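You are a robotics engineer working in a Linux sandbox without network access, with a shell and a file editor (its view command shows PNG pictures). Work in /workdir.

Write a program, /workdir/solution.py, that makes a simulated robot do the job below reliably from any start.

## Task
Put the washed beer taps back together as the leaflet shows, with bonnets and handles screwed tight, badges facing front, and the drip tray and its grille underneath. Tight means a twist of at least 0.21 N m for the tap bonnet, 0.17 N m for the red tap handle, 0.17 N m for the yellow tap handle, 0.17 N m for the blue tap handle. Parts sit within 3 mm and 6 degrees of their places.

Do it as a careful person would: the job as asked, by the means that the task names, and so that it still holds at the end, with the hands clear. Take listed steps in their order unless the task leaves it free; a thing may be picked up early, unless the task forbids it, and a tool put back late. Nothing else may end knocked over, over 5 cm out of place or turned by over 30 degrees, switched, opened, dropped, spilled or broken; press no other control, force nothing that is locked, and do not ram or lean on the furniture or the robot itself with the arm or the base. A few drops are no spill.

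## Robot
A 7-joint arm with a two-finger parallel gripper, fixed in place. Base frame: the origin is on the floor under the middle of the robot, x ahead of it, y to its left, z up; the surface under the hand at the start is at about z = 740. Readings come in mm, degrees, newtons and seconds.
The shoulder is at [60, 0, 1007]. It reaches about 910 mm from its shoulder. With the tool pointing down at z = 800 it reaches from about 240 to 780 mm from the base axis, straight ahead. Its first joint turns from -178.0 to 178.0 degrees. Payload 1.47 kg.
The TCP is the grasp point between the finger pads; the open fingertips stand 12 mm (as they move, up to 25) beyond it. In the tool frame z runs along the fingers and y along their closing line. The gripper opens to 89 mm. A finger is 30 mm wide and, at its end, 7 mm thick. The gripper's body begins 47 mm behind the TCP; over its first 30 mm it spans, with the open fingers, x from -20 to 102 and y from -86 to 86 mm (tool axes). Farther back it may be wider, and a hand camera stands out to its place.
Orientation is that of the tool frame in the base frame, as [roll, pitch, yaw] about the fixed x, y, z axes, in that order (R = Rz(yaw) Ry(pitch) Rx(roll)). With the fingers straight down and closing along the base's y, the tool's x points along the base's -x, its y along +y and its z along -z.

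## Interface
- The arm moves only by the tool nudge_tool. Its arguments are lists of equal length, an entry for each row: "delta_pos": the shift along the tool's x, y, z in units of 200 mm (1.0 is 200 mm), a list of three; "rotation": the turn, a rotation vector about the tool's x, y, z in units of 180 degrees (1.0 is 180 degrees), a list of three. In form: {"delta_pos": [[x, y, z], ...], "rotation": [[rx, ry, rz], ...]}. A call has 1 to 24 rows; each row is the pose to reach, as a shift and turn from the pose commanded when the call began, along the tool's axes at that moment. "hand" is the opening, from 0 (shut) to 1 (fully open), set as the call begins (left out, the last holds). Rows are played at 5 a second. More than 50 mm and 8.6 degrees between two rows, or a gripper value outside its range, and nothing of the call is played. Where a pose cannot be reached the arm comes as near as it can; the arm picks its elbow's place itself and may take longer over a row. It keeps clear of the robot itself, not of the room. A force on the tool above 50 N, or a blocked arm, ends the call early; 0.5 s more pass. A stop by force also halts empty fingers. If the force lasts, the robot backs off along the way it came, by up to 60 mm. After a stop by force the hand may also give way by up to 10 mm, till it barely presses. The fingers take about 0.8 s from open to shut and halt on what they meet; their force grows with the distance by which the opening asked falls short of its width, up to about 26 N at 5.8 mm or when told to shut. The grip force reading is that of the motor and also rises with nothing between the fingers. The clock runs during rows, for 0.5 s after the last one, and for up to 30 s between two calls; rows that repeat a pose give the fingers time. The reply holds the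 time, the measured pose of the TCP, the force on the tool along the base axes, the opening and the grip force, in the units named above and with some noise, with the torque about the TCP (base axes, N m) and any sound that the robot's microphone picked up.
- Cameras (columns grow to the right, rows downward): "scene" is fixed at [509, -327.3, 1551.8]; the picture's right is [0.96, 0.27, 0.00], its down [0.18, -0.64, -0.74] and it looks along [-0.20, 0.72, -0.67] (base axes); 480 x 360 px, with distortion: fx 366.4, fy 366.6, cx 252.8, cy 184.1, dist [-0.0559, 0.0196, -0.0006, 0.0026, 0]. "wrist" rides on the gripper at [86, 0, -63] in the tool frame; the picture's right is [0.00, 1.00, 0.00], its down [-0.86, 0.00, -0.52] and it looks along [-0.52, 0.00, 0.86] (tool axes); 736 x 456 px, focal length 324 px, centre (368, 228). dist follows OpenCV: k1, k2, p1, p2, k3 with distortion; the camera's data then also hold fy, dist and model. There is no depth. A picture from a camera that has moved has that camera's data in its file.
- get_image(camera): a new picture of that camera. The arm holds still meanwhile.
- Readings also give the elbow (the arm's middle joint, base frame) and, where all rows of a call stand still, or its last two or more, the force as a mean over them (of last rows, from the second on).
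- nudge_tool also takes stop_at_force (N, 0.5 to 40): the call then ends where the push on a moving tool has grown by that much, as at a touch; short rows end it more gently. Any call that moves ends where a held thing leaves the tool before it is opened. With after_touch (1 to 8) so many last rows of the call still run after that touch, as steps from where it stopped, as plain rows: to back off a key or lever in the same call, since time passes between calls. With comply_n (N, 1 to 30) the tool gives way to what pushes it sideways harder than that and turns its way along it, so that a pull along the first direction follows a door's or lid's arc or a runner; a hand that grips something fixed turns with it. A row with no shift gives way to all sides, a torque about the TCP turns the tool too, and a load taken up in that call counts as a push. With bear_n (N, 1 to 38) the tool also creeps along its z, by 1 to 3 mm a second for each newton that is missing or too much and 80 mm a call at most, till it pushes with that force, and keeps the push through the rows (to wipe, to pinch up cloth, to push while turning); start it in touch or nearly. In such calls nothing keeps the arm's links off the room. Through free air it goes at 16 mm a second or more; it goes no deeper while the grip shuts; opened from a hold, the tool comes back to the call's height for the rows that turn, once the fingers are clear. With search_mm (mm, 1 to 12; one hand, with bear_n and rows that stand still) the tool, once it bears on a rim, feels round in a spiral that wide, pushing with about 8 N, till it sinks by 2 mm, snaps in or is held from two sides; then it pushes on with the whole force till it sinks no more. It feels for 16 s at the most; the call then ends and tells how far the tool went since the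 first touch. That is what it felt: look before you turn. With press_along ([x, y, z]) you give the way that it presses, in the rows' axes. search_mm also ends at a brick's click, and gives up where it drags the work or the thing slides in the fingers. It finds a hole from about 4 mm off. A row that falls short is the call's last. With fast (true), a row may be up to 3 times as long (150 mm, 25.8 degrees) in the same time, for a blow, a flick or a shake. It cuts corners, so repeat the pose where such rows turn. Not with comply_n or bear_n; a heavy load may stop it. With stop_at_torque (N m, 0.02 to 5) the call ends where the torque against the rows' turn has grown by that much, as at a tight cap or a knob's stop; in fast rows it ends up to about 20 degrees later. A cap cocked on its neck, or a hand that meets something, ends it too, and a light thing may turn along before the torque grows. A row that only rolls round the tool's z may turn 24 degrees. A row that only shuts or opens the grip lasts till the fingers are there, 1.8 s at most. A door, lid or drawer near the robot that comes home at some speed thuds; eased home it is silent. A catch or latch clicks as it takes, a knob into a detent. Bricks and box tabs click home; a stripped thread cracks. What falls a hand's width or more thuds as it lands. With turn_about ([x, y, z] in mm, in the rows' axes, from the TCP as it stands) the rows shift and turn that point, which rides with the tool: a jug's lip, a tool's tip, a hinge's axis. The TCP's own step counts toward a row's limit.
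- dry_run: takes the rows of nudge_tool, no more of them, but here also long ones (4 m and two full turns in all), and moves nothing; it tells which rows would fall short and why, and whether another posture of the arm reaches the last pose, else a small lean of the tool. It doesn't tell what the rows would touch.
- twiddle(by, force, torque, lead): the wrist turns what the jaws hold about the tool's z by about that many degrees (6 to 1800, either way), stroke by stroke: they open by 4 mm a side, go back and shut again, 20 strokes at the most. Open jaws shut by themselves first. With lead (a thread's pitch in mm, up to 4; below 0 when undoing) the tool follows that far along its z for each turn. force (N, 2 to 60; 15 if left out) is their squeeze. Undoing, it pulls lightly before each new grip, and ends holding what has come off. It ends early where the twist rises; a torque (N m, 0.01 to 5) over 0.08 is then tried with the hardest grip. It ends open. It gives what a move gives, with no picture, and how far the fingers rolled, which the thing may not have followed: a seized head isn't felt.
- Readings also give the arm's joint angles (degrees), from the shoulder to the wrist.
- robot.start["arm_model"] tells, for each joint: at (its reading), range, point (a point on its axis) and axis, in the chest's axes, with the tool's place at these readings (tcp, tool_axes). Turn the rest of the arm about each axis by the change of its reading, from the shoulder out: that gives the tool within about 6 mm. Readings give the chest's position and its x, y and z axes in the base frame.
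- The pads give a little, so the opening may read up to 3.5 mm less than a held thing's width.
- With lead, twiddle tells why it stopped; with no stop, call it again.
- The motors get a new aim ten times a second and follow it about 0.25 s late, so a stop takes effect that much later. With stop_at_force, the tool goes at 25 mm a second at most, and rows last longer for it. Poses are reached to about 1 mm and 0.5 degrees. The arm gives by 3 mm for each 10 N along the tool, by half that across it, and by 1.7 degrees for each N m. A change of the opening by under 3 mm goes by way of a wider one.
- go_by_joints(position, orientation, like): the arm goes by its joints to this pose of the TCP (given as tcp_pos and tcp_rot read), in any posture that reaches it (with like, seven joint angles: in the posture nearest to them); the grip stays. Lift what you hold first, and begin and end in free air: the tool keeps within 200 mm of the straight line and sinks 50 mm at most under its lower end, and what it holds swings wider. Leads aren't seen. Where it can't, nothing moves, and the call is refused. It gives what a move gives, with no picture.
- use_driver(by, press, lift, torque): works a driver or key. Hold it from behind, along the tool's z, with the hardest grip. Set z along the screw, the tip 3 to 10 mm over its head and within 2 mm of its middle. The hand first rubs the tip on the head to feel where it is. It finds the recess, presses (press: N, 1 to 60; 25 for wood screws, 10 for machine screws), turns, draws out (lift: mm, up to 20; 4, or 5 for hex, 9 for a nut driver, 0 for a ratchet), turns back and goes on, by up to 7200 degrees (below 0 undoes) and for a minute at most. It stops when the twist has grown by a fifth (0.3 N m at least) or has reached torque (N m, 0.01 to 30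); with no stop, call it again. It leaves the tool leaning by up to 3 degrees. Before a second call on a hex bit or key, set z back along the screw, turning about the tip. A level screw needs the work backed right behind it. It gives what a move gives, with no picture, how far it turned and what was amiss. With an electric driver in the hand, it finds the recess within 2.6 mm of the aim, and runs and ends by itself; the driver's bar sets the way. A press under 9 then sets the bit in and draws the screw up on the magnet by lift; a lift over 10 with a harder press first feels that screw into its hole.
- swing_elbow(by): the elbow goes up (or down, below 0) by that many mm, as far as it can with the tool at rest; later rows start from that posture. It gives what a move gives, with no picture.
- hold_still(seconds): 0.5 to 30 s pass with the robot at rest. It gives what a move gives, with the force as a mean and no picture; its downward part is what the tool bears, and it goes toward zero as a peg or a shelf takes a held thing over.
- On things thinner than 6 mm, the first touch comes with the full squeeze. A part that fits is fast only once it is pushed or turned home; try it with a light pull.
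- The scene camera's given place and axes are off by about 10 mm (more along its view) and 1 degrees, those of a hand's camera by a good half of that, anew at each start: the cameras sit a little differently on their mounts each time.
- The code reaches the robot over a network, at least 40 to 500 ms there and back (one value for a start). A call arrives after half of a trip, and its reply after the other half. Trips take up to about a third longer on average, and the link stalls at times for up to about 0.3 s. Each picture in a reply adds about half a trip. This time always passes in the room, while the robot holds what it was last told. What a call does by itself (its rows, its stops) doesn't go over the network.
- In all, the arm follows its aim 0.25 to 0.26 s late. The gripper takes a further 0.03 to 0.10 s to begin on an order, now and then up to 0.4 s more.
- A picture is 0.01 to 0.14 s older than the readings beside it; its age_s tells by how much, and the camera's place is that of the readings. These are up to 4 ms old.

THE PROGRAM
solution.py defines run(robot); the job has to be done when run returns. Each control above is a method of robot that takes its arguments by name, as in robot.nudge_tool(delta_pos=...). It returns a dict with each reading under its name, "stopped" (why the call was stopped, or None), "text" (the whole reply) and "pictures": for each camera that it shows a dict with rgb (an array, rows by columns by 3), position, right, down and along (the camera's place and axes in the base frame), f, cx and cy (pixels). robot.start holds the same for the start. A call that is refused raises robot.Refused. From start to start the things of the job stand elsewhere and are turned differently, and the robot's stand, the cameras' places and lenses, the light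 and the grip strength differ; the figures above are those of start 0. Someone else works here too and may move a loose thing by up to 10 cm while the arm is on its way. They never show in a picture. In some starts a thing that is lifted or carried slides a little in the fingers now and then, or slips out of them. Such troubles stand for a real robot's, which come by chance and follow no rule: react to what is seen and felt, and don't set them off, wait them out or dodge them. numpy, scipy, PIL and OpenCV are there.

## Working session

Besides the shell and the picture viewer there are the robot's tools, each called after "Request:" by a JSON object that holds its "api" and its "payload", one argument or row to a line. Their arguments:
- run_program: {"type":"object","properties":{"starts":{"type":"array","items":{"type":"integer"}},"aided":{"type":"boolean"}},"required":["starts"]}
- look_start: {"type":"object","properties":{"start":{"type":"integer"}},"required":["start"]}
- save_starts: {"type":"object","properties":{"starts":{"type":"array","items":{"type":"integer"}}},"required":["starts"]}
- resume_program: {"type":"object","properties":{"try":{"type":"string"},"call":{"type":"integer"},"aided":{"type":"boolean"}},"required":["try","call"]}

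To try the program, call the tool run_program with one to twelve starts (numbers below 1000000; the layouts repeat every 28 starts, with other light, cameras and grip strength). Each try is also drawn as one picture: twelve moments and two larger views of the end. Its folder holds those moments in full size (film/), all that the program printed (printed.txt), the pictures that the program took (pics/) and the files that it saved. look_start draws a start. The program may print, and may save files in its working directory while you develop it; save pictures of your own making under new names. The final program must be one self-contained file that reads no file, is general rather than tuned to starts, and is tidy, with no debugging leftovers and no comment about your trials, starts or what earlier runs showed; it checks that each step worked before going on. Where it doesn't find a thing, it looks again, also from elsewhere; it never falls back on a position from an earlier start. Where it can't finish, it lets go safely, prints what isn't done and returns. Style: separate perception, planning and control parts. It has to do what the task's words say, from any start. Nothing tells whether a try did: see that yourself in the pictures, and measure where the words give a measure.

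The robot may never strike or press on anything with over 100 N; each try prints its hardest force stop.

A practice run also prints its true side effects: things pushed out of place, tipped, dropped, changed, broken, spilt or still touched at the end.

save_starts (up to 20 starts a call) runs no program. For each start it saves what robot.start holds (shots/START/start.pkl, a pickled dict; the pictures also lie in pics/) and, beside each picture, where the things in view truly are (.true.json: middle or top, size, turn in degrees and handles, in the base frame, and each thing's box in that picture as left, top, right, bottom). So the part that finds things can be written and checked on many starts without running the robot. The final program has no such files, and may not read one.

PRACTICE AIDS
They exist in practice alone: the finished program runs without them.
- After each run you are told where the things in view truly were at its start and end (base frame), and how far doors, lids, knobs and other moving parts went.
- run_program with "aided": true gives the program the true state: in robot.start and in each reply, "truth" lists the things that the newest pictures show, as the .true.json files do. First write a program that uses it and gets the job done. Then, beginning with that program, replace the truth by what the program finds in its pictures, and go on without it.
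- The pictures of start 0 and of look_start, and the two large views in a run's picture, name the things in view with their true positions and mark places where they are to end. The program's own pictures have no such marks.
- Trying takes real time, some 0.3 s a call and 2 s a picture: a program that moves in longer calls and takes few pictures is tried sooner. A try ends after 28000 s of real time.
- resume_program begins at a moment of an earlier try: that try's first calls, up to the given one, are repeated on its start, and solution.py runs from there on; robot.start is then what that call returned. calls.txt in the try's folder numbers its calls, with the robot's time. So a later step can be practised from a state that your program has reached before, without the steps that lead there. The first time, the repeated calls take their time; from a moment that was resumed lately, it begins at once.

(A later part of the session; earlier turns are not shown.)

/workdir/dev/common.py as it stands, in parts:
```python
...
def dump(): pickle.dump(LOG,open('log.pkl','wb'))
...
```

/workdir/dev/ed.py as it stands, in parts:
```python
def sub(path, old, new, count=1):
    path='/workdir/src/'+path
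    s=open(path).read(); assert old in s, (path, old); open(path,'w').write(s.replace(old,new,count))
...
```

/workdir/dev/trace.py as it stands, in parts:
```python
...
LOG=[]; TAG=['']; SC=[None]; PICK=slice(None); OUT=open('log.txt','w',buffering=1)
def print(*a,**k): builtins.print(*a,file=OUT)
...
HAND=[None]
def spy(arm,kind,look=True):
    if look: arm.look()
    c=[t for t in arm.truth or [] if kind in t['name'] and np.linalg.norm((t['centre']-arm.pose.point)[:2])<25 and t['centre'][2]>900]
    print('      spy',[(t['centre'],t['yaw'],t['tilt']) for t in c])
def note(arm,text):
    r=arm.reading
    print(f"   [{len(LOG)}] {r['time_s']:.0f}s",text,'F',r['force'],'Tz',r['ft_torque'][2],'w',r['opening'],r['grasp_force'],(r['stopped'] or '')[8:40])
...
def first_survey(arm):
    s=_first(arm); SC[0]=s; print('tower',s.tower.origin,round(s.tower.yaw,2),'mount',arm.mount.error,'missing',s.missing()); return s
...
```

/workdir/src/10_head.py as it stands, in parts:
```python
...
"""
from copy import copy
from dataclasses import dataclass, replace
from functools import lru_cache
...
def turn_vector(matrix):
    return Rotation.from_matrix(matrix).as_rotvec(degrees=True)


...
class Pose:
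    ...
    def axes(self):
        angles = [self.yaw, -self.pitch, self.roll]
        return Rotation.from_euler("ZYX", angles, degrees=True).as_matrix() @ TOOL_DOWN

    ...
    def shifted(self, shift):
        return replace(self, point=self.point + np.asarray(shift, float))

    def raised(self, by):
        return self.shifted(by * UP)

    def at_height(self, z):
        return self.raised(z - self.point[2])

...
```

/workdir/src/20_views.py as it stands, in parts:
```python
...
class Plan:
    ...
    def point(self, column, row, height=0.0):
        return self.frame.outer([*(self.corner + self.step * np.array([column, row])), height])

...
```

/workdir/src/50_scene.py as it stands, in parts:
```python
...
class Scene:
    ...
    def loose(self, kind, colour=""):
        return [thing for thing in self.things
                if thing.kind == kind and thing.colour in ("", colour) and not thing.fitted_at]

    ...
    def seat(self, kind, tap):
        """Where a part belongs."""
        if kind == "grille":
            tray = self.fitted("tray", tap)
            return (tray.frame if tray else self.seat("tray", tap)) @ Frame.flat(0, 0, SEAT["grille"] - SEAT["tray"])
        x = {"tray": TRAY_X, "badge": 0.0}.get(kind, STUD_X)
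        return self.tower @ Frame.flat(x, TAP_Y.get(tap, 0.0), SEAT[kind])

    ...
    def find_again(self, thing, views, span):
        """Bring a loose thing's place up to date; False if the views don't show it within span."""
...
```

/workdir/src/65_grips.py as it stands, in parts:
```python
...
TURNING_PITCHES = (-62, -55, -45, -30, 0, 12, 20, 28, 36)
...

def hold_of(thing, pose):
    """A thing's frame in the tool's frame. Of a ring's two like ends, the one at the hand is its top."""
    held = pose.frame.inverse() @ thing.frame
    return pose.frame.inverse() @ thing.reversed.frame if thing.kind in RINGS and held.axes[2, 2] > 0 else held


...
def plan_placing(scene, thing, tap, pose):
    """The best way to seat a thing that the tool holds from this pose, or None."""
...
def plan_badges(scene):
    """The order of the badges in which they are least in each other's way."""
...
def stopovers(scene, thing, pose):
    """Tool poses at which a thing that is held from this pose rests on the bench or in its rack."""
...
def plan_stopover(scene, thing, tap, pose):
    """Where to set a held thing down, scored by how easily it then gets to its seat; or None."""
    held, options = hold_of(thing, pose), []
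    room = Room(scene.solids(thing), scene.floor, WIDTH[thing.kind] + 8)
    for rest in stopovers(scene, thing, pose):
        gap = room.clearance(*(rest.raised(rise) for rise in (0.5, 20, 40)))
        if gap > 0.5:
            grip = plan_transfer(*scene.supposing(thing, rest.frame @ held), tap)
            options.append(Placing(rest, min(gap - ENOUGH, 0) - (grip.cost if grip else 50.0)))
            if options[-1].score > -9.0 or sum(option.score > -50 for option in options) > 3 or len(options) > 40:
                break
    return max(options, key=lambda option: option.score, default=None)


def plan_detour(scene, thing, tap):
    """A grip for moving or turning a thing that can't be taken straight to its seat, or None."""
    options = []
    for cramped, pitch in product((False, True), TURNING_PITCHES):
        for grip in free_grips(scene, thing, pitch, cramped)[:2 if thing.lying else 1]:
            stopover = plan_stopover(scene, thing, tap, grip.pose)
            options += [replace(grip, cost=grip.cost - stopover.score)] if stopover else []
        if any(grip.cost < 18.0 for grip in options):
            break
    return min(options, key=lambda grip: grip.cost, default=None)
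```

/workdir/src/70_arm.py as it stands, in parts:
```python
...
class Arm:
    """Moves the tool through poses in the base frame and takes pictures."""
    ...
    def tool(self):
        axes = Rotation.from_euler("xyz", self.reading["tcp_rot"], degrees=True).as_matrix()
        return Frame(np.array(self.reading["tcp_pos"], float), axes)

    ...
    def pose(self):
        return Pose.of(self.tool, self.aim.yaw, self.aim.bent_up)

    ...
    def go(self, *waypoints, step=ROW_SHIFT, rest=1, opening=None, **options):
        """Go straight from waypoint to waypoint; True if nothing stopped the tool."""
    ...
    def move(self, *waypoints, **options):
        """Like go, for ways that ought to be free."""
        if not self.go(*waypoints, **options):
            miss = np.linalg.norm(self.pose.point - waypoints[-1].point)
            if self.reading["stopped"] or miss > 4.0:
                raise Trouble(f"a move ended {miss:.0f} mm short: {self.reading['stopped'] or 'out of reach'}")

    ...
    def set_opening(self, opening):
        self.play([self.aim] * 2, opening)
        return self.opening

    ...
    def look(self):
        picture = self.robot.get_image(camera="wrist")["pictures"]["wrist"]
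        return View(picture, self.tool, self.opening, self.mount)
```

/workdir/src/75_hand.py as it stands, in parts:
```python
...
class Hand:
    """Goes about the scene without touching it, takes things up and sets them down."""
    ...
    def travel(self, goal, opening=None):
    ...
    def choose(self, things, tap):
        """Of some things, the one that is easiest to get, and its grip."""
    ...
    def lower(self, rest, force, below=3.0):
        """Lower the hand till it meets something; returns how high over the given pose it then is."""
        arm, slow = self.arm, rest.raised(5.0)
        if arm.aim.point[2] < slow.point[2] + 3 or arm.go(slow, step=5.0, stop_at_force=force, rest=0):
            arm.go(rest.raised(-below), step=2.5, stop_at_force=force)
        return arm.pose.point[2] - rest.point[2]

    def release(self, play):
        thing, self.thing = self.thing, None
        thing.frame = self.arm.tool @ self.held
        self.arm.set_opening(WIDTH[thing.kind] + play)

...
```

```bash
cd /workdir; cat dev/trace.py dev/lib.py dev/ed.py dev/brief.sh dev/p14.py dev/p30.py; ls runs | tail -20; ls dev
```

```text
# ---- dev tracing ----
import pickle,time,traceback,sys,builtins
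LOG=[]; TAG=['']; SC=[None]; PICK=slice(None); OUT=open('log.txt','w',buffering=1)
def print(*a,**k): builtins.print(*a,file=OUT)
np.set_printoptions(precision=1,suppress=True,linewidth=200)
def _look(self):
    r=self.robot.get_image(camera='wrist'); p=r['pictures']['wrist']
    q=dict(p); q['rgb']=cv2.imencode('.png',p['rgb'])[1]
    h=HAND[0]
    LOG.append(dict(pic=q,o=self.tool.origin,a=self.tool.axes,opening=self.opening,q=self.reading['joint angles'],truth=r.get('truth'),tag=TAG[0],t=self.reading['time_s'],
        held=h and h.thing and (h.thing.kind,h.held.origin.copy(),h.held.axes.copy())))
    self.truth=r.get('truth')
    if h and h.thing and self.truth:
        th=h.thing; mid=(self.tool@h.held).outer(HEIGHT[th.kind]/2*UP)
        c=[t for t in self.truth if np.linalg.norm(t['centre']-mid)<25 and th.kind in t['name']]
        if c: t=min(c,key=lambda t:np.linalg.norm(t['centre']-mid)); print('   in hand off',(t['centre']-mid)@self.tool.axes,'tilt',t['tilt'])
    return View(p,self.tool,self.opening,self.mount)
Arm.look=_look
HAND=[None]
def spy(arm,kind,look=True):
    if look: arm.look()
    c=[t for t in arm.truth or [] if kind in t['name'] and np.linalg.norm((t['centre']-arm.pose.point)[:2])<25 and t['centre'][2]>900]
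    print('      spy',[(t['centre'],t['yaw'],t['tilt']) for t in c])
def note(arm,text):
    r=arm.reading
    print(f"   [{len(LOG)}] {r['time_s']:.0f}s",text,'F',r['force'],'Tz',r['ft_torque'][2],'w',r['opening'],r['grasp_force'],(r['stopped'] or '')[8:40])
_play=Arm.play
def play(self,*a,**k):
    try: return _play(self,*a,**k)
    finally:
        for l in self.reading['text'].split('\n'):
            if 'heard' in l.lower() or 'out of reach' in l: print('      SOUND',f"{self.reading['time_s']:.0f}s",l[:200])
Arm.play=play
_fetch=Hand.fetch
def fetch(self,kind,tap):
    TAG[0]=f'{kind} {tap}'; HAND[0]=self; SC[0]=self.scene; print(kind,tap,f"cpu {time.process_time():.0f}"); _fetch(self,kind,tap)
    a=self.arm; note(a,f"holds {self.scene.tower.inner(self.thing.middle)} axis {self.thing.axis} yaw {a.aim.yaw-self.scene.tower.yaw:.0f} pitch {a.aim.pitch:.0f} q {np.round(a.reading['joint angles']).astype(int)}")
Hand.fetch=fetch
_first=first_survey
def first_survey(arm):
    s=_first(arm); SC[0]=s; print('tower',s.tower.origin,round(s.tower.yaw,2),'mount',arm.mount.error,'missing',s.missing()); return s
_run=run
def run(robot):
    global ARM
    _init=Arm.__init__
    def init(self,robot):
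        global ARM; _init(self,robot); ARM=self
    Arm.__init__=init
    try: _run(robot); note(ARM,'END')
    except Exception: print(traceback.format_exc(limit=-4)); note(ARM,'CRASH'); ARM.look()
    finally:
        s=SC[0]
        pickle.dump(dict(log=LOG,error=ARM.mount.error,tower=s and (s.tower.origin,s.tower.axes),wood=s and s.wood),open('trace.pkl','wb'))
import glob,pickle,json,sys,time
import numpy as np,cv2
np.set_printoptions(precision=2,suppress=True,linewidth=220)
for _f in sorted(glob.glob('/workdir/src/*.py')): exec(compile(open(_f).read(),_f,'exec'),globals())
def tool_of(r): return Frame(np.array(r['tcp_pos'],float),Rotation.from_euler('xyz',r['tcp_rot'],degrees=True).as_matrix())
def shot(i):
    s=pickle.load(open(f'/workdir/shots/{i}/start.pkl','rb'))
    return View(s['pictures']['wrist'],tool_of(s),s['opening'],Mount())
def truth(i): return json.load(open(f'/workdir/shots/{i}/pics/000_scene.true.json'))['things']
def tile(ims,n):
    ims=[np.dstack([i]*3) if i.ndim==2 else i for i in ims]
    h=max(i.shape[0] for i in ims); w=max(i.shape[1] for i in ims)
    ims=[np.pad(i,((0,h-i.shape[0]),(0,w-i.shape[1]),(0,0))) for i in ims]
    while len(ims)%n: ims.append(ims[0]*0)
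    return np.vstack([np.hstack(ims[k:k+n]) for k in range(0,len(ims),n)])
def save(im,n='a'): cv2.imwrite(f'/workdir/v/{n}.png',np.ascontiguousarray(im[...,::-1]))
def u8(x): return (np.clip(x,0,1)*255).astype(np.uint8)
def label(im,t):
    im=np.ascontiguousarray(im); cv2.putText(im,str(t),(2,12),0,0.45,(0,255,255),1); return im
def loadrun(path,cal=None):
    L=pickle.load(open(sorted(glob.glob(f'/workdir/runs/{path}*log.pkl' if path.endswith("/") else f'/workdir/runs/{path}*/log.pkl'))[-1] if not path.endswith('.pkl') else path,'rb')); m=Mount()
    V=[View(e['pic'],Frame(e['o'],e['a']),e['opening'],m) for e in L]
    for v,e in zip(V,L): v.e=e
    if cal: calibrate(m,V[:cal])
    for v in V: v.refresh()
    return V
def overlay(v,frame,shape,s=1,im=None,col=(0,255,0)):
    if im is None: im=cv2.resize(v.rgb,None,fx=s,fy=s,interpolation=cv2.INTER_CUBIC)
    o=shape(frame.inner(v.eye))
    for p in (v.project(frame.outer(o[:,:3]))+0.5)*s-0.5:
        if abs(p).max()<1e4: cv2.circle(im,(int(round(p[0])),int(round(p[1]))),0,col,-1)
    return im
SURV=[0,1,3,4,6,8,9,12,17,21,23,24,26]
def cached(i):
    err,T=pickle.load(open(f'/workdir/dev/cache/{i}.pkl','rb'))
    V=loadrun(f'00[89]_start{i}/')
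    V[0].mount.error=err
    for v in V: v.refresh()
    return V[-7:],Frame(*T)
def showlog(path,idx=None,crop=None,n=3,s=1.0,name='a'):
    V=loadrun(path)
    ims=[]
    for k,v in enumerate(V):
        if idx is not None and k not in idx: continue
        im=v.rgb if crop is None else v.rgb[crop[1]:crop[3],crop[0]:crop[2]]
        im=cv2.resize(im,None,fx=s,fy=s,interpolation=cv2.INTER_CUBIC if s>1 else cv2.INTER_AREA)
        ims.append(label(im,f"{k} {v.e.get('tag')}"))
    save(tile(ims,n),name); return V
def survey(i): return loadrun(f'0[12][890]_start{112+i}/')
def alltruth(V):
    out=[]
    for v in V:
        for t in v.e['truth'] or []:
            if not any(o['name']==t['name'] and np.linalg.norm(np.subtract(o['centre'],t['centre']))<3 for o in out): out.append(t)
    return out
LAY=[i for i in range(28) if i not in (17,19)]
def cached2(i):
    err,T=pickle.load(open(f'/workdir/dev/cache/s{i}.pkl','rb'))
    V=survey(i); V[0].mount.error=err
    for v in V: v.refresh()
    return V[-9:],Frame(*T),alltruth(V)
def overlay(v,frame,shape,s=1,im=None,col=(0,255,0)):
    if im is None: im=cv2.resize(v.rgb,None,fx=s,fy=s,interpolation=cv2.INTER_CUBIC)
    o=shape(frame.inner(v.eye))
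    for p in (v.project(frame.outer(o[:,:3]))+0.5)*s-0.5:
        if abs(p).max()<1e4: cv2.circle(im,(int(round(p[0])),int(round(p[1]))),int(s>2),col,-1)
    return im
def crop(im,c,h):
    im=np.pad(im,((h,h),(h,h),(0,0))); c=np.clip(np.array(c).astype(int),0,[im.shape[1]-2*h,im.shape[0]-2*h])
    return im[c[1]:c[1]+2*h,c[0]:c[0]+2*h]
def trace(path):
    D=pickle.load(open(sorted(glob.glob(f'/workdir/runs/*{path}/trace.pkl'))[-1],'rb')); m=Mount(); m.error=D['error']; V=[]
    for e in D['log']:
        e['pic']['rgb']=cv2.imdecode(e['pic']['rgb'],1)
        v=View(e['pic'],Frame(e['o'],e['a']),e['opening'],m); v.e=e; del v.smooth; V.append(v)
    for v in V: v.refresh()
    return V,D['tower'] and Frame(*D['tower']),D['wood']
def _smooth(self,name):
    if name=='smooth': return cv2.GaussianBlur(self.rgb.astype(np.float32),(0,0),0.6)
View.__getattr__=_smooth
def show(V,idx,box=None,n=4,s=1.0,name='a'):
    save(tile([label(cv2.resize(V[k].rgb if box is None else V[k].rgb[box[1]:box[3],box[0]:box[2]],None,fx=s,fy=s,interpolation=cv2.INTER_CUBIC if s>1 else cv2.INTER_AREA),f"{k} {V[k].e['tag']}") for k in idx],n),name)
def fk(start,q):
    M=pickle.load(open(f'/workdir/shots/{start}/start.pkl','rb')); A=M['arm_model']; J=[dict(point=p,axis=x,at=t) for p,x,t in zip(A['point'],A['axis'],A['at'])]
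    T=Frame(np.array(M['chest position'],float),np.array(M['chest axes'],float).T); pts=[]
    for j,a in zip(J,q):
        p=np.array(j['point'],float); R=turn_by(unit(np.array(j['axis'],float))*(a-j['at'])); pts.append(T.outer(p))
        T=T@Frame(p-R@p,R)
    return np.array(pts+[T.outer(A['tcp'])])
def inhand(kinds=None):
    out=[]
    for h in pickle.load(open('/workdir/dev/cache/inhand.pkl','rb')):
        if kinds and h['held'][0] not in kinds: continue
        m=Mount(); m.error=h['err']; m.offsets=[h['off']]*5; v=View(h['pic'],Frame(h['o'],h['a']),h['opening'],m); v.h=h
        k=h['held'][0]; out.append((v,Thing(k,v.tool@Frame(*h['held'][1:]),h['tag'].split()[1] if k in('handle','badge') else '')))
    return out
def dots(v,th,s=2,im=None,col=(0,255,0)):
    if im is None: im=cv2.resize(v.rgb,None,fx=s,fy=s,interpolation=cv2.INTER_CUBIC)
    for p in (v.project(th.frame.outer(th.shape(th.frame.inner(v.eye))[:,:3]))+0.5)*s-0.5: cv2.circle(im,(int(round(p[0])),int(round(p[1]))),1,col,-1)
    return im
def sub(path, old, new, count=1):
    path='/workdir/src/'+path
    s=open(path).read(); assert old in s, (path, old); open(path,'w').write(s.replace(old,new,count))
def between(path, start, end, new):
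    path='/workdir/src/'+path
    s=open(path).read(); i=s.index(start); j=s.index(end,i) if end else len(s); open(path,'w').write(s[:i]+new+s[j:])
#!/bin/bash
# brief.sh RUN START [pattern to drop]
grep -v -E "s [0-9]+ \+ 1[5-8][0-9] pitch.*[0-9] $|true up|s shift|s miss" runs/$1_start$2/log.txt | sed -E 's/ +/ /g; s/ F \[[^]]*\]//; s/ in row [0-9]+: the//; s/force on the tool/F/; s/ Tz -?0.0[0-9]?//' | cut -c1-${3:-170}
exec(open('/workdir/dev/lib.py').read())
import os
def scene_of(i):
    f=f'/workdir/dev/cache/scene{i}.pkl'
    if os.path.exists(f): return pickle.load(open(f,'rb'))
    V,T,tr=cached2(i); S=Scene(T,[],V)
    y=[t for t in tr if t['name']=='yellow badge'][0]
    F=Frame.flat(*y['centre'][:2],T.origin[2]+6,y['yaw']+90)
    S.things=[t for t in S.things if t.kind!='badge']+[Thing('badge',F@Frame.flat(-80*k,0,0),c) for k,c in enumerate(('yellow','red','blue'))]
    S.clutter,S.spots=find_clutter(V,S.wood,T,S.leaflet,S.things); S.slots=[t.frame for t in S.things if t.kind=='badge']
    pickle.dump(S,open(f,'wb')); return S
REST=[(k,'blue') for k in('washer','seal','bonnet','collar','handle')]+[(k,c) for c in('yellow','red') for k in('washer','seal','bonnet','collar')]+[('handle','yellow'),('handle','red'),('tray','holder'),('grille','holder')]
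if __name__=='__main__':
  for i in [int(a) for a in sys.argv[1:]] or LAY:
    S=scene_of(i); t0=time.time(); order=plan_badges(S); out=f'{i} {S.missing()} {"".join(c[0] for c in order)} '
    at=Pose(S.tower.outer((-250,0,400)),S.tower.yaw-120)
    for k,tap in [('badge',c) for c in order]+REST:
        c=[(plan_transfer(S,t,tap),t) for t in S.loose(k,tap)]
        c=[x for x in c if x[0]]
        if not c: out+=f'\n   FAIL {k} {tap} {[S.tower.inner(t.frame.origin) for t in S.loose(k,tap)]}\n'; t=(S.loose(k,tap)+[Thing(k,S.tower)])[0]
        else:
            G,t=min(c,key=lambda x:x[0].cost); g=G.pose; sc=G.cost; pl=plan_placing(S,t,tap,g)
            if sc>4 or abs(g.roll)>1: out+=f"{k[:2]}{g.pitch:.0f}"+(f"r{g.roll:.0f}" if abs(g.roll)>1 else '')+f"/{sc:.0f}"+('*' if G.hover!=HOVER[k] else '')+('B' if pl.pose.bent_up and k!='grille' else '')+' '
            if k!='grille':
                r=Room(S.solids(),S.floor,G.opening).route(at,g.raised(G.hover)); out+=(f' L{len(r)}{k}{S.tower.inner(t.middle).round()} ' if len(r)>4 else '') if r else f' NOROUTE1{k}{S.tower.inner(t.middle).round()} y{g.yaw-S.tower.yaw:.0f} p{g.pitch:.0f} '
            held=g.frame.inverse()@t.frame
            r=Room(S.solids(t),S.floor,WIDTH[k],[b.within(held) for b in t.body]).route(g.raised(G.hover*1.1),pl.pose.raised(entry_height(k))); out+='' if r else f' NOROUTE2{k} '
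            at=pl.pose.raised(entry_height(k)+10)
            if k in SCREWED:
                t.frame=S.seat(k,tap); q=plan_strokes(S,t,tap)
                if not q or q.stroke<150 or q.pose.pitch<-1: out+=f"{k[0]}{tap[0]}({pl.stroke};{q.pose.pitch:.0f},{q.stroke}) " if q else 'NOSTROKE '
        t.frame=S.seat(k,tap); t.fitted_at=tap
    print(out,'%.0fs'%(time.time()-t0),flush=True)
import sys; sys.path.insert(0,'dev')
from lib import *
ims=[]
for v,th in inhand(['handle'])[:14]:
    t=v.h['t']; ims.append(label(dots(v,th)[370:790,636:836],f"{v.h['s']} {v.h['i']} "+(f"{np.round(t['centre']-th.middle).astype(int)}{t['tilt']}" if t else '')))
save(tile(ims,7))
025_start12
025_start138
025_start32
026_start12
027_start112
027_start115
027_start118
027_start121
027_start124
027_start127
027_start133
027_start136
028_start1
028_start112
028_start121
028_start124
028_start130
028_start135
028_start21
028_start4
base.py
brief.sh
cache
cal.py
cam.py
common.py
ed.py
geo.py
lib.py
p1.py
p10.py
p11.py
p12.py
p13.py
p14.py
p15.py
p2.py
p20.py
p21.py
p22.py
p23.py
p24.py
p25.py
p26.py
p27.py
p28.py
p29.py
p3.py
p30.py
p4.py
p5.py
p6.py
p7.py
p8.py
p9.py
q1.py
q2.py
q3.py
run_survey.py
short.py
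t1.py
t10.py
t11.py
t12.py
t13.py
t2.py
t3.py
t4.py
t5.py
t6.py
t7.py
t8.py
t9.py
trace.py
x1.py
x2.py
x3.py
x4.npy
x4.py
x5.py
x6.py
```

```bash
cd /workdir; for s in 1 21 135; do echo "=== $s"; dev/brief.sh 028 $s 150 | awk '/^washer blue/{exit} {print}' | head -60; done
```

```text
=== 1
tower [431.1 522.9 738.8] 44.99 mount [ 0.5 2.6 2.4 0.5 -0. 0.6] missing []
badge yellow cpu 38
 [13] 88s holds [-19.9 267.3 45. ] axis [0. 0. 1.] yaw -180 pitch -30 q [ 72 39 10 87 -42 35 64] w 57.5 24.8 
 in hand off [ 0.5 0. -0.7] tilt 0
 in fingers [ 0. -0. 0.7] [ 0. -1.7 0. ] 0.48 0.76
 [14] 96s badge rests at -0.1 off [-0. 0.7] w 57.5 25.0 
 [15] 99s inspect yellow badge [ 0. 0. -2.6] support 0.55 w 65.2 0.0 
 [17] 113s inspect yellow badge [ 0. 0. -0.4] support 0.58 w 88.8 0.1 
badge red cpu 40
 [18] 127s holds [-101.3 266.7 45. ] axis [0. 0. 1.] yaw -180 pitch -30 q [ 83 27 0 106 -41 29 72] w 57.9 24.6 
 in hand off [-0.3 -0. -1.3] tilt 2
 in fingers [-0. -0. 3.1] [-0. 0.7 -0. ] 0.37 0.54
 in hand off [-1.2 -0.2 1.2] tilt 1
 in fingers [-0. -0. -1.6] [ 0. 0.9 -0. ] 0.27 0.55
 [20] 135s catches at 14.4 off [ 0.6 0.8 14.4] w 57.7 24.7 F 
 [20] 137s catches at 14.3 off [ 1.4 0.1 14.3] w 57.7 24.5 F 
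 [20] 140s catches at 14.3 off [ 1.2 1.6 14.3] w 57.7 24.6 F 
 [20] 142s catches at 15.7 off [-2. 0.9 15.7] w 57.7 24.6 F 
 [20] 145s catches at 16.9 off [-1. -2.9 16.9] w 57.7 24.3 F 
 [20] 148s catches at 13.8 off [ 3. 2.5 13.8] w 57.7 24.1 F 
 [20] 150s catches at 13.9 off [ 2.3 2.1 13.9] w 57.7 24.2 F 
 [20] 152s catches at 14.2 off [ 1.4 2.9 14.2] w 57.7 24.9 F 
 [20] 155s catches at 16.5 off [-5.2 1.4 16.5] w 57.7 24.7 F 
 [20] 158s catches at 16.7 off [-3.9 -1.3 16.7] w 57.7 24.1 F 
 [20] 160s catches at 16.6 off [-1.6 -2.2 16.6] w 57.7 23.8 F 
 [20] 163s catches at 16.2 off [ 1.5 -3.3 16.2] w 57.7 24.2 F 
 [20] 165s badge rests at 16.0 off [ 3.9 -1. ] w 57.0 23.4 F 
 [20] 165s TROUBLE it does not go in at [ -3.9 72.5 288.9] w 57.0 23.4 F 
 in hand off [-2.9 -0.3 -0.7] tilt 8
 in hand off [-2.4 -0.6 -0.5] tilt 8
 in fingers [ 0.5 -0. -1. ] [-0. -7.5 -0. ] 0.00 0.33
badge red cpu 43
 [26] 195s TROUBLE it is no longer where it was at [-88.4 254.7 214.6] w 89.1 0.1 
 identify [-104.5 267.2 0. ] [-85. 264.5 23.8] [ 0.8 0.6 -0.1] 0.57
 novelties [array([-51.3, 269.7])]
 identify [-51.3 269.7 0. ] [-85. 264.3 22.4] [ 0.8 0.6 -0.1] 0.51
 [43] 280s found [-85. 264.3 22.4] axis [ 0.8 0.6 -0.1] w 89.1 0.0 
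badge red cpu 78
 [44] 306s TROUBLE the fingers met something on their way down to it at [-78.5 265.6 44.2] w 72.0 0.5 F 
badge red cpu 82
 [46] 322s holds [-85.1 264.7 22.4] axis [ 0.8 0.6 -0.1] yaw -234 pitch -44 q [104 60 -22 63 -26 70 112] w 57.2 25.5 
 in hand off [ 2.5 0.2 -3.8] tilt 96
 in fingers [ 0. -0. -1.9] [ 0. -2.6 0. ] 0.31 0.40
badge red cpu 92
 [51] 383s TROUBLE it is no longer where it was at [-226.9 -392.1 185.7] w 88.6 0.1 
 identify [-220.1 -374.5 0. ] [-225.4 -376. 4.2] [-0.5 0.9 -0.1] 0.64
 novelties [array([-223.7, -369.6]), array([ -7.2, 270.3]), array([-88.1, 269.5])]
 identify [-223.7 -369.6 0. ] [-225.3 -376.4 5. ] [-0.4 0.9 0. ] 0.65
 identify [ -7.2 270.3 0. ] [-55.9 267.9 18. ] [-0.7 -0.7 -0. ] 0.32
 identify [-88.1 269.5 0. ] [-65.2 268.1 21.8] [0.7 0.7 0. ] 0.33
badge red cpu 152
 [94] 628s TROUBLE it is nowhere to be seen at [-156.8 -142.8 290.8] w 88.6 0.0 
NOT DONE: badge red it is nowhere to be seen
badge blue cpu 171
 [96] 650s holds [-179.7 267.1 45. ] axis [0. 0. 1.] yaw -180 pitch -10 q [ 67 24 22 105 -22 46 56] w 57.5 24.9 
 in hand off [-0. -1.1 -2.5] tilt 4
 in fingers [0. 0. 2.] [0. 0.9 0. ] 0.05 0.23
 [97] 657s catches at 11.2 off [-0.6 -1.4 11.2] w 57.5 24.5 F 
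 [97] 660s catches at 11.4 off [ 1.9 0.8 11.4] w 57.5 24.5 F 
 [97] 662s catches at 12.4 off [-0.1 1.2 12.4] w 57.5 24.9 F 
=== 21
tower [ 629.5 -325.5 740. ] -45.02 mount [ 0.7 -9.3 -2.4 -0.5 -0.6 -0.6] missing []
badge red cpu 44
 [14] 97s holds [-173.9 279.9 45. ] axis [0. 0. 1.] yaw -186 pitch -30 q [ 22 30 -19 101 -28 36 78] w 58.1 27.6 
 in hand off [-0.7 0.1 -0.2] tilt 0
 in fingers [-0. -0. 1.1] [-0. -2.2 -0. ] 0.62 0.65
 [15] 105s catches at 9.6 off [1.6 1.7 9.6] w 57.5 26.6 F 
 [15] 109s catches at 9.5 off [3.1 0.4 9.5] w 57.5 26.1 F 
 [15] 112s catches at 9.7 off [1.6 2.7 9.7] w 57.5 26.7 F 
 [15] 115s catches at 12.6 off [-2.8 -1. 12.6] w 57.5 26.6 F 
 [15] 118s catches at 12.5 off [ 0. -1.9 12.5] w 57.5 25.9 F 
 [15] 122s catches at 9.4 off [3.3 1.4 9.4] w 57.5 26.8 F 
 [15] 125s catches at 9.4 off [1.7 2.4 9.4] w 57.5 26.6 F 
 [15] 128s catches at 13.3 off [-1.1 3.9 13.3] w 57.5 26.4 F 
 [15] 130s catches at 13.3 off [-2.6 1.5 13.3] w 57.5 26.5 F 
 [15] 133s catches at 13.0 off [-3.7 -1.8 13. ] w 57.5 26.3 F 
 [15] 136s catches at 12.0 off [-1.9 -3.7 12. ] w 57.5 27.0 F 
 [15] 139s catches at 11.8 off [ 1.6 -2. 11.8] w 57.5 26.5 F 
 [15] 141s badge rests at 11.6 off [ 2.2 -2.7] w 57.5 26.4 F 
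 [15] 141s TROUBLE it does not go in at [ -3.4 75.7 289. ] w 57.5 26.4 F 
 in hand off [-0.6 0.7 -1.9] tilt 6
 in hand off [-1.1 0.8 -2.6] tilt 6
 in fingers [-0. 0. -2.3] [ 0. 2.9 -0. ] 0.20 0.28
badge red cpu 46
 [21] 172s TROUBLE it is no longer where it was at [-158.6 272.5 213.5] w 88.9 0.1 
 identify [-175.7 280.7 0. ] [-140.3 273. 22.8] [ 0.5 -0.8 -0. ] 0.60
 [25] 187s found [-140.3 273. 22.8] axis [ 0.5 -0.8 -0. ] w 88.9 0.1 
badge red cpu 63
 [49] 309s TROUBLE it does not keep still at [-123.4 264. 190.3] w 88.6 0.1 
badge red cpu 79
 [74] 416s TROUBLE it does not keep still at [-123.1 263.9 190.3] w 88.7 0.0 
badge red cpu 91
 [91] 488s TROUBLE it is no longer where it was at [-122.7 263.3 190.3] w 88.7 0.0 
 identify [-140.4 273.6 0. ] [-140.6 272.2 21.2] [ 0.5 -0.9 -0.1] 0.56
 [95] 503s found [-140.6 272.2 21.2] axis [ 0.5 -0.9 -0.1] w 88.7 0.2 
badge red cpu 111
 [119] 696s TROUBLE it does not keep still at [-122. 263.2 186.3] w 88.9 0.0 
badge red cpu 152
 [144] 884s TROUBLE it does not keep still at [-123.7 263. 185.7] w 88.9 0.0 
badge red cpu 198
 [157] 980s TROUBLE it is no longer where it was at [-124.2 263.7 186.2] w 88.9 0.0 
NOT DONE: badge red it is no longer where it was
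badge blue cpu 220
 [159] 995s holds [-254.1 286.6 45. ] axis [0. 0. 1.] yaw -183 pitch -30 q [ 34 24 -23 112 -30 35 85] w 57.6 28.1 
 in hand off [ 0.3 -0.4 0.2] tilt 0
 in fingers [ 0. -0. -1.1] [ 0. 0.5 -0. ] 0.68 0.56
 [160] 1003s catches at 9.2 off [ 0.8 -1.1 9.2] w 57.6 28.0 F 
 [160] 1006s catches at 11.0 off [ 0.6 -1.1 11. ] w 57.6 28.1 F 
 [160] 1008s catches at 13.9 off [ 1.2 2.9 13.9] w 57.6 27.9 F 
 [160] 1011s catches at 13.5 off [-2.1 -0.4 13.5] w 57.6 28.1 F 
 [160] 1014s catches at 12.9 off [ 0.7 -1. 12.9] w 57.6 28.4 F 
 [160] 1016s catches at 12.9 off [ 1.9 2.4 12.9] w 57.6 27.3 F 
 [160] 1019s catches at 12.8 off [ 3.3 2.8 12.8] w 57.6 28.2 F 
 [160] 1022s catches at 12.4 off [-2.1 2.2 12.4] w 57.1 26.9 F 
 [160] 1026s badge rests at -0.8 off [-3. 3.1] w 57.1 27.1 
 SOUND 1027s heard: thud
 [161] 1029s inspect blue badge [ 0. 0. -1.5] support 0.13 w 64.8 0.2 
 [163] 1046s inspect blue badge [ 0. 0. -0.7] support 0.15 w 88.7 0.1 
 [163] 1046s TROUBLE it is not to be seen in its place at [-39.7 -82.9 342.5] w 88.7 0.1 
 identify [ -0. -76. 0.] [ 56.8 -75. 10.7] [-0.9 -0.5 0. ] 0.54
 [167] 1064s found [ 56.8 -75. 10.7] axis [-0.9 -0.5 0. ] w 88.7 0.1 
=== 135
tower [ 558.8 -537.2 739.9] -44.96 mount [-0.1 0.7 4.5 -0.1 0.1 -0.2] missing []
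badge red cpu 40
 [12] 91s holds [-186.3 303.4 45. ] axis [0. 0. 1.] yaw -179 pitch -20 q [ 13 26 -31 111 6 29 26] w 57.4 21.8 
 in hand off [ 0.7 1.4 -1.9] tilt 5
 in fingers [-0. 0. 2.4] [ 0. -0.2 -0. ] 0.21 0.39
 [13] 100s catches at 8.1 off [4. 0.9 8.1] w 57.4 21.3 F 
 [13] 104s catches at 7.9 off [4.2 0.8 7.9] w 56.9 21.3 F 
 [13] 107s catches at 11.8 off [ 0.2 1.2 11.8] w 56.9 21.6 F 
 [13] 110s catches at 11.7 off [-1.8 0.5 11.7] w 56.9 21.1 F 
 [13] 113s catches at 11.3 off [-0.1 -2.1 11.3] w 56.9 21.1 F 
 [13] 116s catches at 11.4 off [ 3. 1.6 11.4] w 56.9 21.1 F 
 [13] 119s catches at 11.6 off [ 2.4 3.5 11.6] w 56.9 20.9 F 
 [13] 122s catches at 11.5 off [-2.2 3.1 11.5] w 56.9 21.5 F 
 [13] 125s catches at 11.3 off [-3.1 1.4 11.3] w 56.9 21.5 F 
 [13] 128s catches at 11.1 off [-3.2 -2.1 11.1] w 56.9 21.4 F 
 [13] 131s catches at 11.0 off [-1.1 -3.8 11. ] w 56.9 20.9 F 
 [13] 134s catches at 10.9 off [ 0.3 -2.3 10.9] w 56.9 21.4 F 
 [13] 136s badge rests at 10.6 off [ 3.7 -1.6] w 56.9 21.0 F 
 [13] 136s TROUBLE it does not go in at [ -0.2 77.5 287.4] w 56.9 21.0 F 
 in hand off [-0.9 0.9 -4.1] tilt 13
 in hand off [-1.3 1.8 -4.4] tilt 13
 in fingers [0.5 0. 0.9] [-0. -8.9 0. ] 0.05 0.22
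badge red cpu 42
 [19] 168s TROUBLE it is no longer where it was at [-175.5 288. 214.6] w 88.9 0.1 
 identify [-188.2 301.6 0. ] [-162.2 292.3 21.9] [ 0.8 -0.6 -0. ] 0.55
 novelties [array([-155.8, 301.5])]
 identify [-155.8 301.5 0. ] [-162.7 294.1 20.3] [ 0.8 -0.6 -0.1] 0.53
badge red cpu 78
 [56] 361s TROUBLE it is nowhere to be seen at [-245.5 -115.1 289.7] w 88.9 0.0 
NOT DONE: badge red it is nowhere to be seen
badge blue cpu 96
 [58] 382s holds [-266.7 301.9 45. ] axis [0. 0. 1.] yaw -179 pitch -20 q [ 5 11 -17 127 -17 26 46] w 58.1 22.1 
 in hand off [ 0.2 0.2 -0.5] tilt 0
 in fingers [-0. -0. 0.9] [-0. -2.5 0. ] 0.65 0.70
 [59] 391s badge rests at -0.1 off [-0.7 0.7] w 58.1 22.0 
 [60] 394s inspect blue badge [0. 0. 0.1] support 0.56 w 65.2 0.0 
badge yellow cpu 97
 [61] 411s holds [-106.6 304.8 45. ] axis [0. 0. 1.] yaw -179 pitch -20 q [ -2 36 -21 92 6 36 22] w 58.0 21.5 
 in hand off [-0.1 -0.3 0.2] tilt 1
 in fingers [ 0. -0. 0.5] [ 0. -2.2 -0. ] 0.49 0.77
 [62] 420s badge rests at 0.3 off [-0.3 0.9] w 58.0 21.6 
 [63] 423s inspect yellow badge [ 0. 0. -0.8] support 0.60 w 65.3 0.0 
```

View /workdir/start0/pics/000_scene.png

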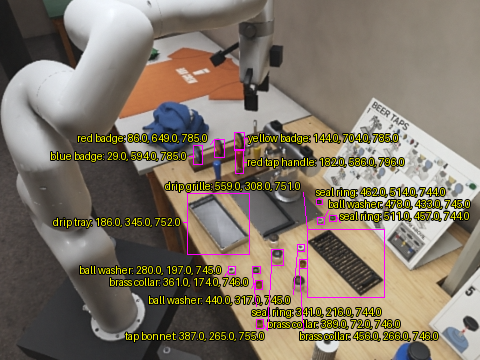

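```bash
cd /workdir; for s in 1 4 21 112 121 124 130 135; do echo "=== $s"; grep -E "^[a-z]+ [a-z]+ cpu|slipped out|no longer in the fing|holds" runs/028_start$s/log.txt | grep -B1 -E "slipped out|no longer in the fing" | sed -E 's/ +/ /g; s/ F \[[^]]*\]//; s/ q \[[^]]*\]//; s/ Tz -?0.0[0-9]?//' | cut -c1-150; grep -c holds runs/028_start$s/log.txt; done; ls runs/028_start1; grep -v "^$" runs/028_start1/printed.txt | head -20
```

```text
=== 1
 [110] 776s holds [-149.1 -274.5 15. ] axis [0. 0. 1.] yaw -135 pitch 0 w 29.0 24.2 
 [110] 779s TROUBLE it slipped out of the fingers at [-147.5 -240. 197.3] w 0.0 20.2 in row 9: the held thing left th
bonnet blue cpu 225
 [144] 974s TROUBLE it slipped out of the fingers at [-126.1 -194.1 69.7] w 0.2 15.6 in row 4: the held thing left th
20
=== 4
 [79] 942s holds [-215. 179.5 56. ] axis [0. 0. 1.] yaw -80 pitch 0 w 24.8 27.7 
 [79] 945s TROUBLE it slipped out of the fingers at [-71.8 74.5 364.2] w 0.0 22.8 in row 11: the held thing left t
21
=== 21
 [181] 1226s holds [-280.3 278.8 26.2] axis [-0.9 0.4 -0.1] yaw -180 pitch -58 w 57.7 28.1 
 [318] 1321s TROUBLE it is no longer in the fingers at [-199.3 2. 71.3] w 0.0 22.6 
4
=== 112
 [111] 870s holds [-298.9 -338.8 6. ] axis [0. 0. 1.] yaw -155 pitch 0 w 17.9 9.0 
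 [111] 873s TROUBLE it slipped out of the fingers at [-190.4 -117. 225.8] w 0.0 22.9 in row 10: the held thing left t
--
 [132] 1052s holds [-144.4 -149.5 15. ] axis [0. 0. 1.] yaw -85 pitch 0 w 0.0 18.6 
 [132] 1053s TROUBLE it slipped out of the fingers at [-146.6 -151.5 73.2] w 0.0 18.9 in row 1: the held thing left th
22
=== 121
20
=== 124
handle red cpu 15554
 [275] 3357s TROUBLE it slipped out of the fingers at [-132. 174.1 141.3] w 0.0 22.5 in row 4: the held thing left th
20
=== 130
 [21] 167s holds [-262.7 -265.1 5. ] axis [0. 0. 1.] yaw -150 pitch 0 w 17.0 0.7 
 [21] 168s TROUBLE it slipped out of the fingers at [-261.3 -265.5 56.3] w 0.0 20.5 in row 2: the held thing left th
22
=== 135
 [109] 1051s holds [-196.6 -413.4 4. ] axis [0. 0. 1.] yaw -245 pitch -10 w 0.0 17.9 
 [109] 1052s TROUBLE it slipped out of the fingers at [-199.2 -415.3 57.1] w 0.0 17.7 in row 1: the held thing left th
21
calls.txt
film
film.png
log.txt
pics
printed.txt
solution.py
trace.pkl
```

```bash
cd /workdir; cat > /tmp/e.py <<'EOF'
exec(open('dev/ed.py').read())
sub('10_head.py','from copy import copy\n','import time\nfrom copy import copy\n')
sub('65_grips.py','''def hold_of(thing, pose):''','''def for_a_while(items, seconds):
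    """The items, for as long as the work on them has taken no more than so many seconds."""
    end = time.process_time() + seconds
    return takewhile(lambda _: time.process_time() < end, items)


def hold_of(thing, pose):''')
sub('65_grips.py','for rest in stopovers(scene, thing, pose):','for rest in for_a_while(stopovers(scene, thing, pose), 8.0):')
sub('65_grips.py','for cramped, pitch in product((False, True), TURNING_PITCHES):','for cramped, pitch in for_a_while(product((False, True), TURNING_PITCHES), 45.0):')
EOF
python3 /tmp/e.py
cat > dev/x7.py <<'EOF'

def tr(arm,what):
    arm.look(); th=HAND[0].thing
    c=[t for t in arm.truth or [] if 'badge' in t['name'] and np.linalg.norm(t['centre']-arm.pose.point)<70]
    note(arm,f"{what} "+str([(t['yaw'],t['tilt']) for t in c]))
def run(robot):
    global ARM
    arm=ARM=Arm(robot); scene=first_survey(arm); hand=Hand(arm,scene); HAND[0]=hand; T=scene.tower
    try:
      for tap in plan_badges(scene):
        TAG[0]='badge '+tap; print('badge',tap)
        thing,grip=hand.choose(scene.loose('badge',tap),tap)
        hand.travel(grip.pose.raised(grip.hover),grip.opening)
        before=replace(thing); scene.find_again(thing,[arm.look()],40); print('shift',thing.middle-before.middle)
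        thing,grip=hand.choose([thing],tap); pose=grip.pose
        hand.travel(pose.raised(grip.hover),grip.opening)
        arm.go(pose.raised(grip.hover - 3), pose.raised(3.0), pose, step=5.0, stop_at_force=5)
        print('   miss (tool)',(arm.pose.point-pose.point)@pose.axes,'pitch',pose.pitch, 'rot', turn_vector(pose.axes.T@arm.tool.axes))
        tr(arm,'open')
        arm.set_opening(0.0); hand.thing,hand.held=thing,hold_of(thing,pose); hand.held.origin[[0, 2]] += (pose.point - arm.pose.point) @ pose.axes[:, [0, 2]]
        tr(arm,'shut')
        arm.go(pose.raised(18),step=10.0,stop_at_force=12); tr(arm,'lift18')
        arm.go(pose.raised(60),step=10.0,stop_at_force=12); tr(arm,'lift60')
        thing.frame=arm.tool@hand.held
        pl=plan_placing(scene,thing,tap,arm.pose); P=pl.pose
        side=1 if tap!='red' else -1
        hand.travel(P.raised(32).shifted(T.axes@[-40,38*side,0])); tr(arm,'aside')
        hand.travel(P.raised(32)); tr(arm,'entry')
        h=hand.lower(P,6)
        for f in (6,6,10,10,15):
            note(arm,f"h {h:.1f} off {(arm.pose.point-P.point)@T.axes}")
            if h<3: break
            tr(arm,'caught')
            here=arm.pose.at_height(P.point[2]); arm.go(here.raised(-3),step=2.5,stop_at_force=f); h=arm.pose.point[2]-P.point[2]
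        tr(arm,f'end {h:.1f}')
        hand.release(7); thing.fitted_at=tap; thing.frame=scene.seat('badge',tap)
        arm.move(arm.aim.raised(55),step=20.0); spy(arm,'badge')
    except Exception: print(traceback.format_exc(limit=-4))
    finally:
        s=scene; pickle.dump(dict(log=LOG,error=ARM.mount.error,tower=s and (s.tower.origin,s.tower.axes),wood=s and s.wood),open('trace.pkl','wb'))
EOF
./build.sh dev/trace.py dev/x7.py
```

```text
2404 solution.py
```

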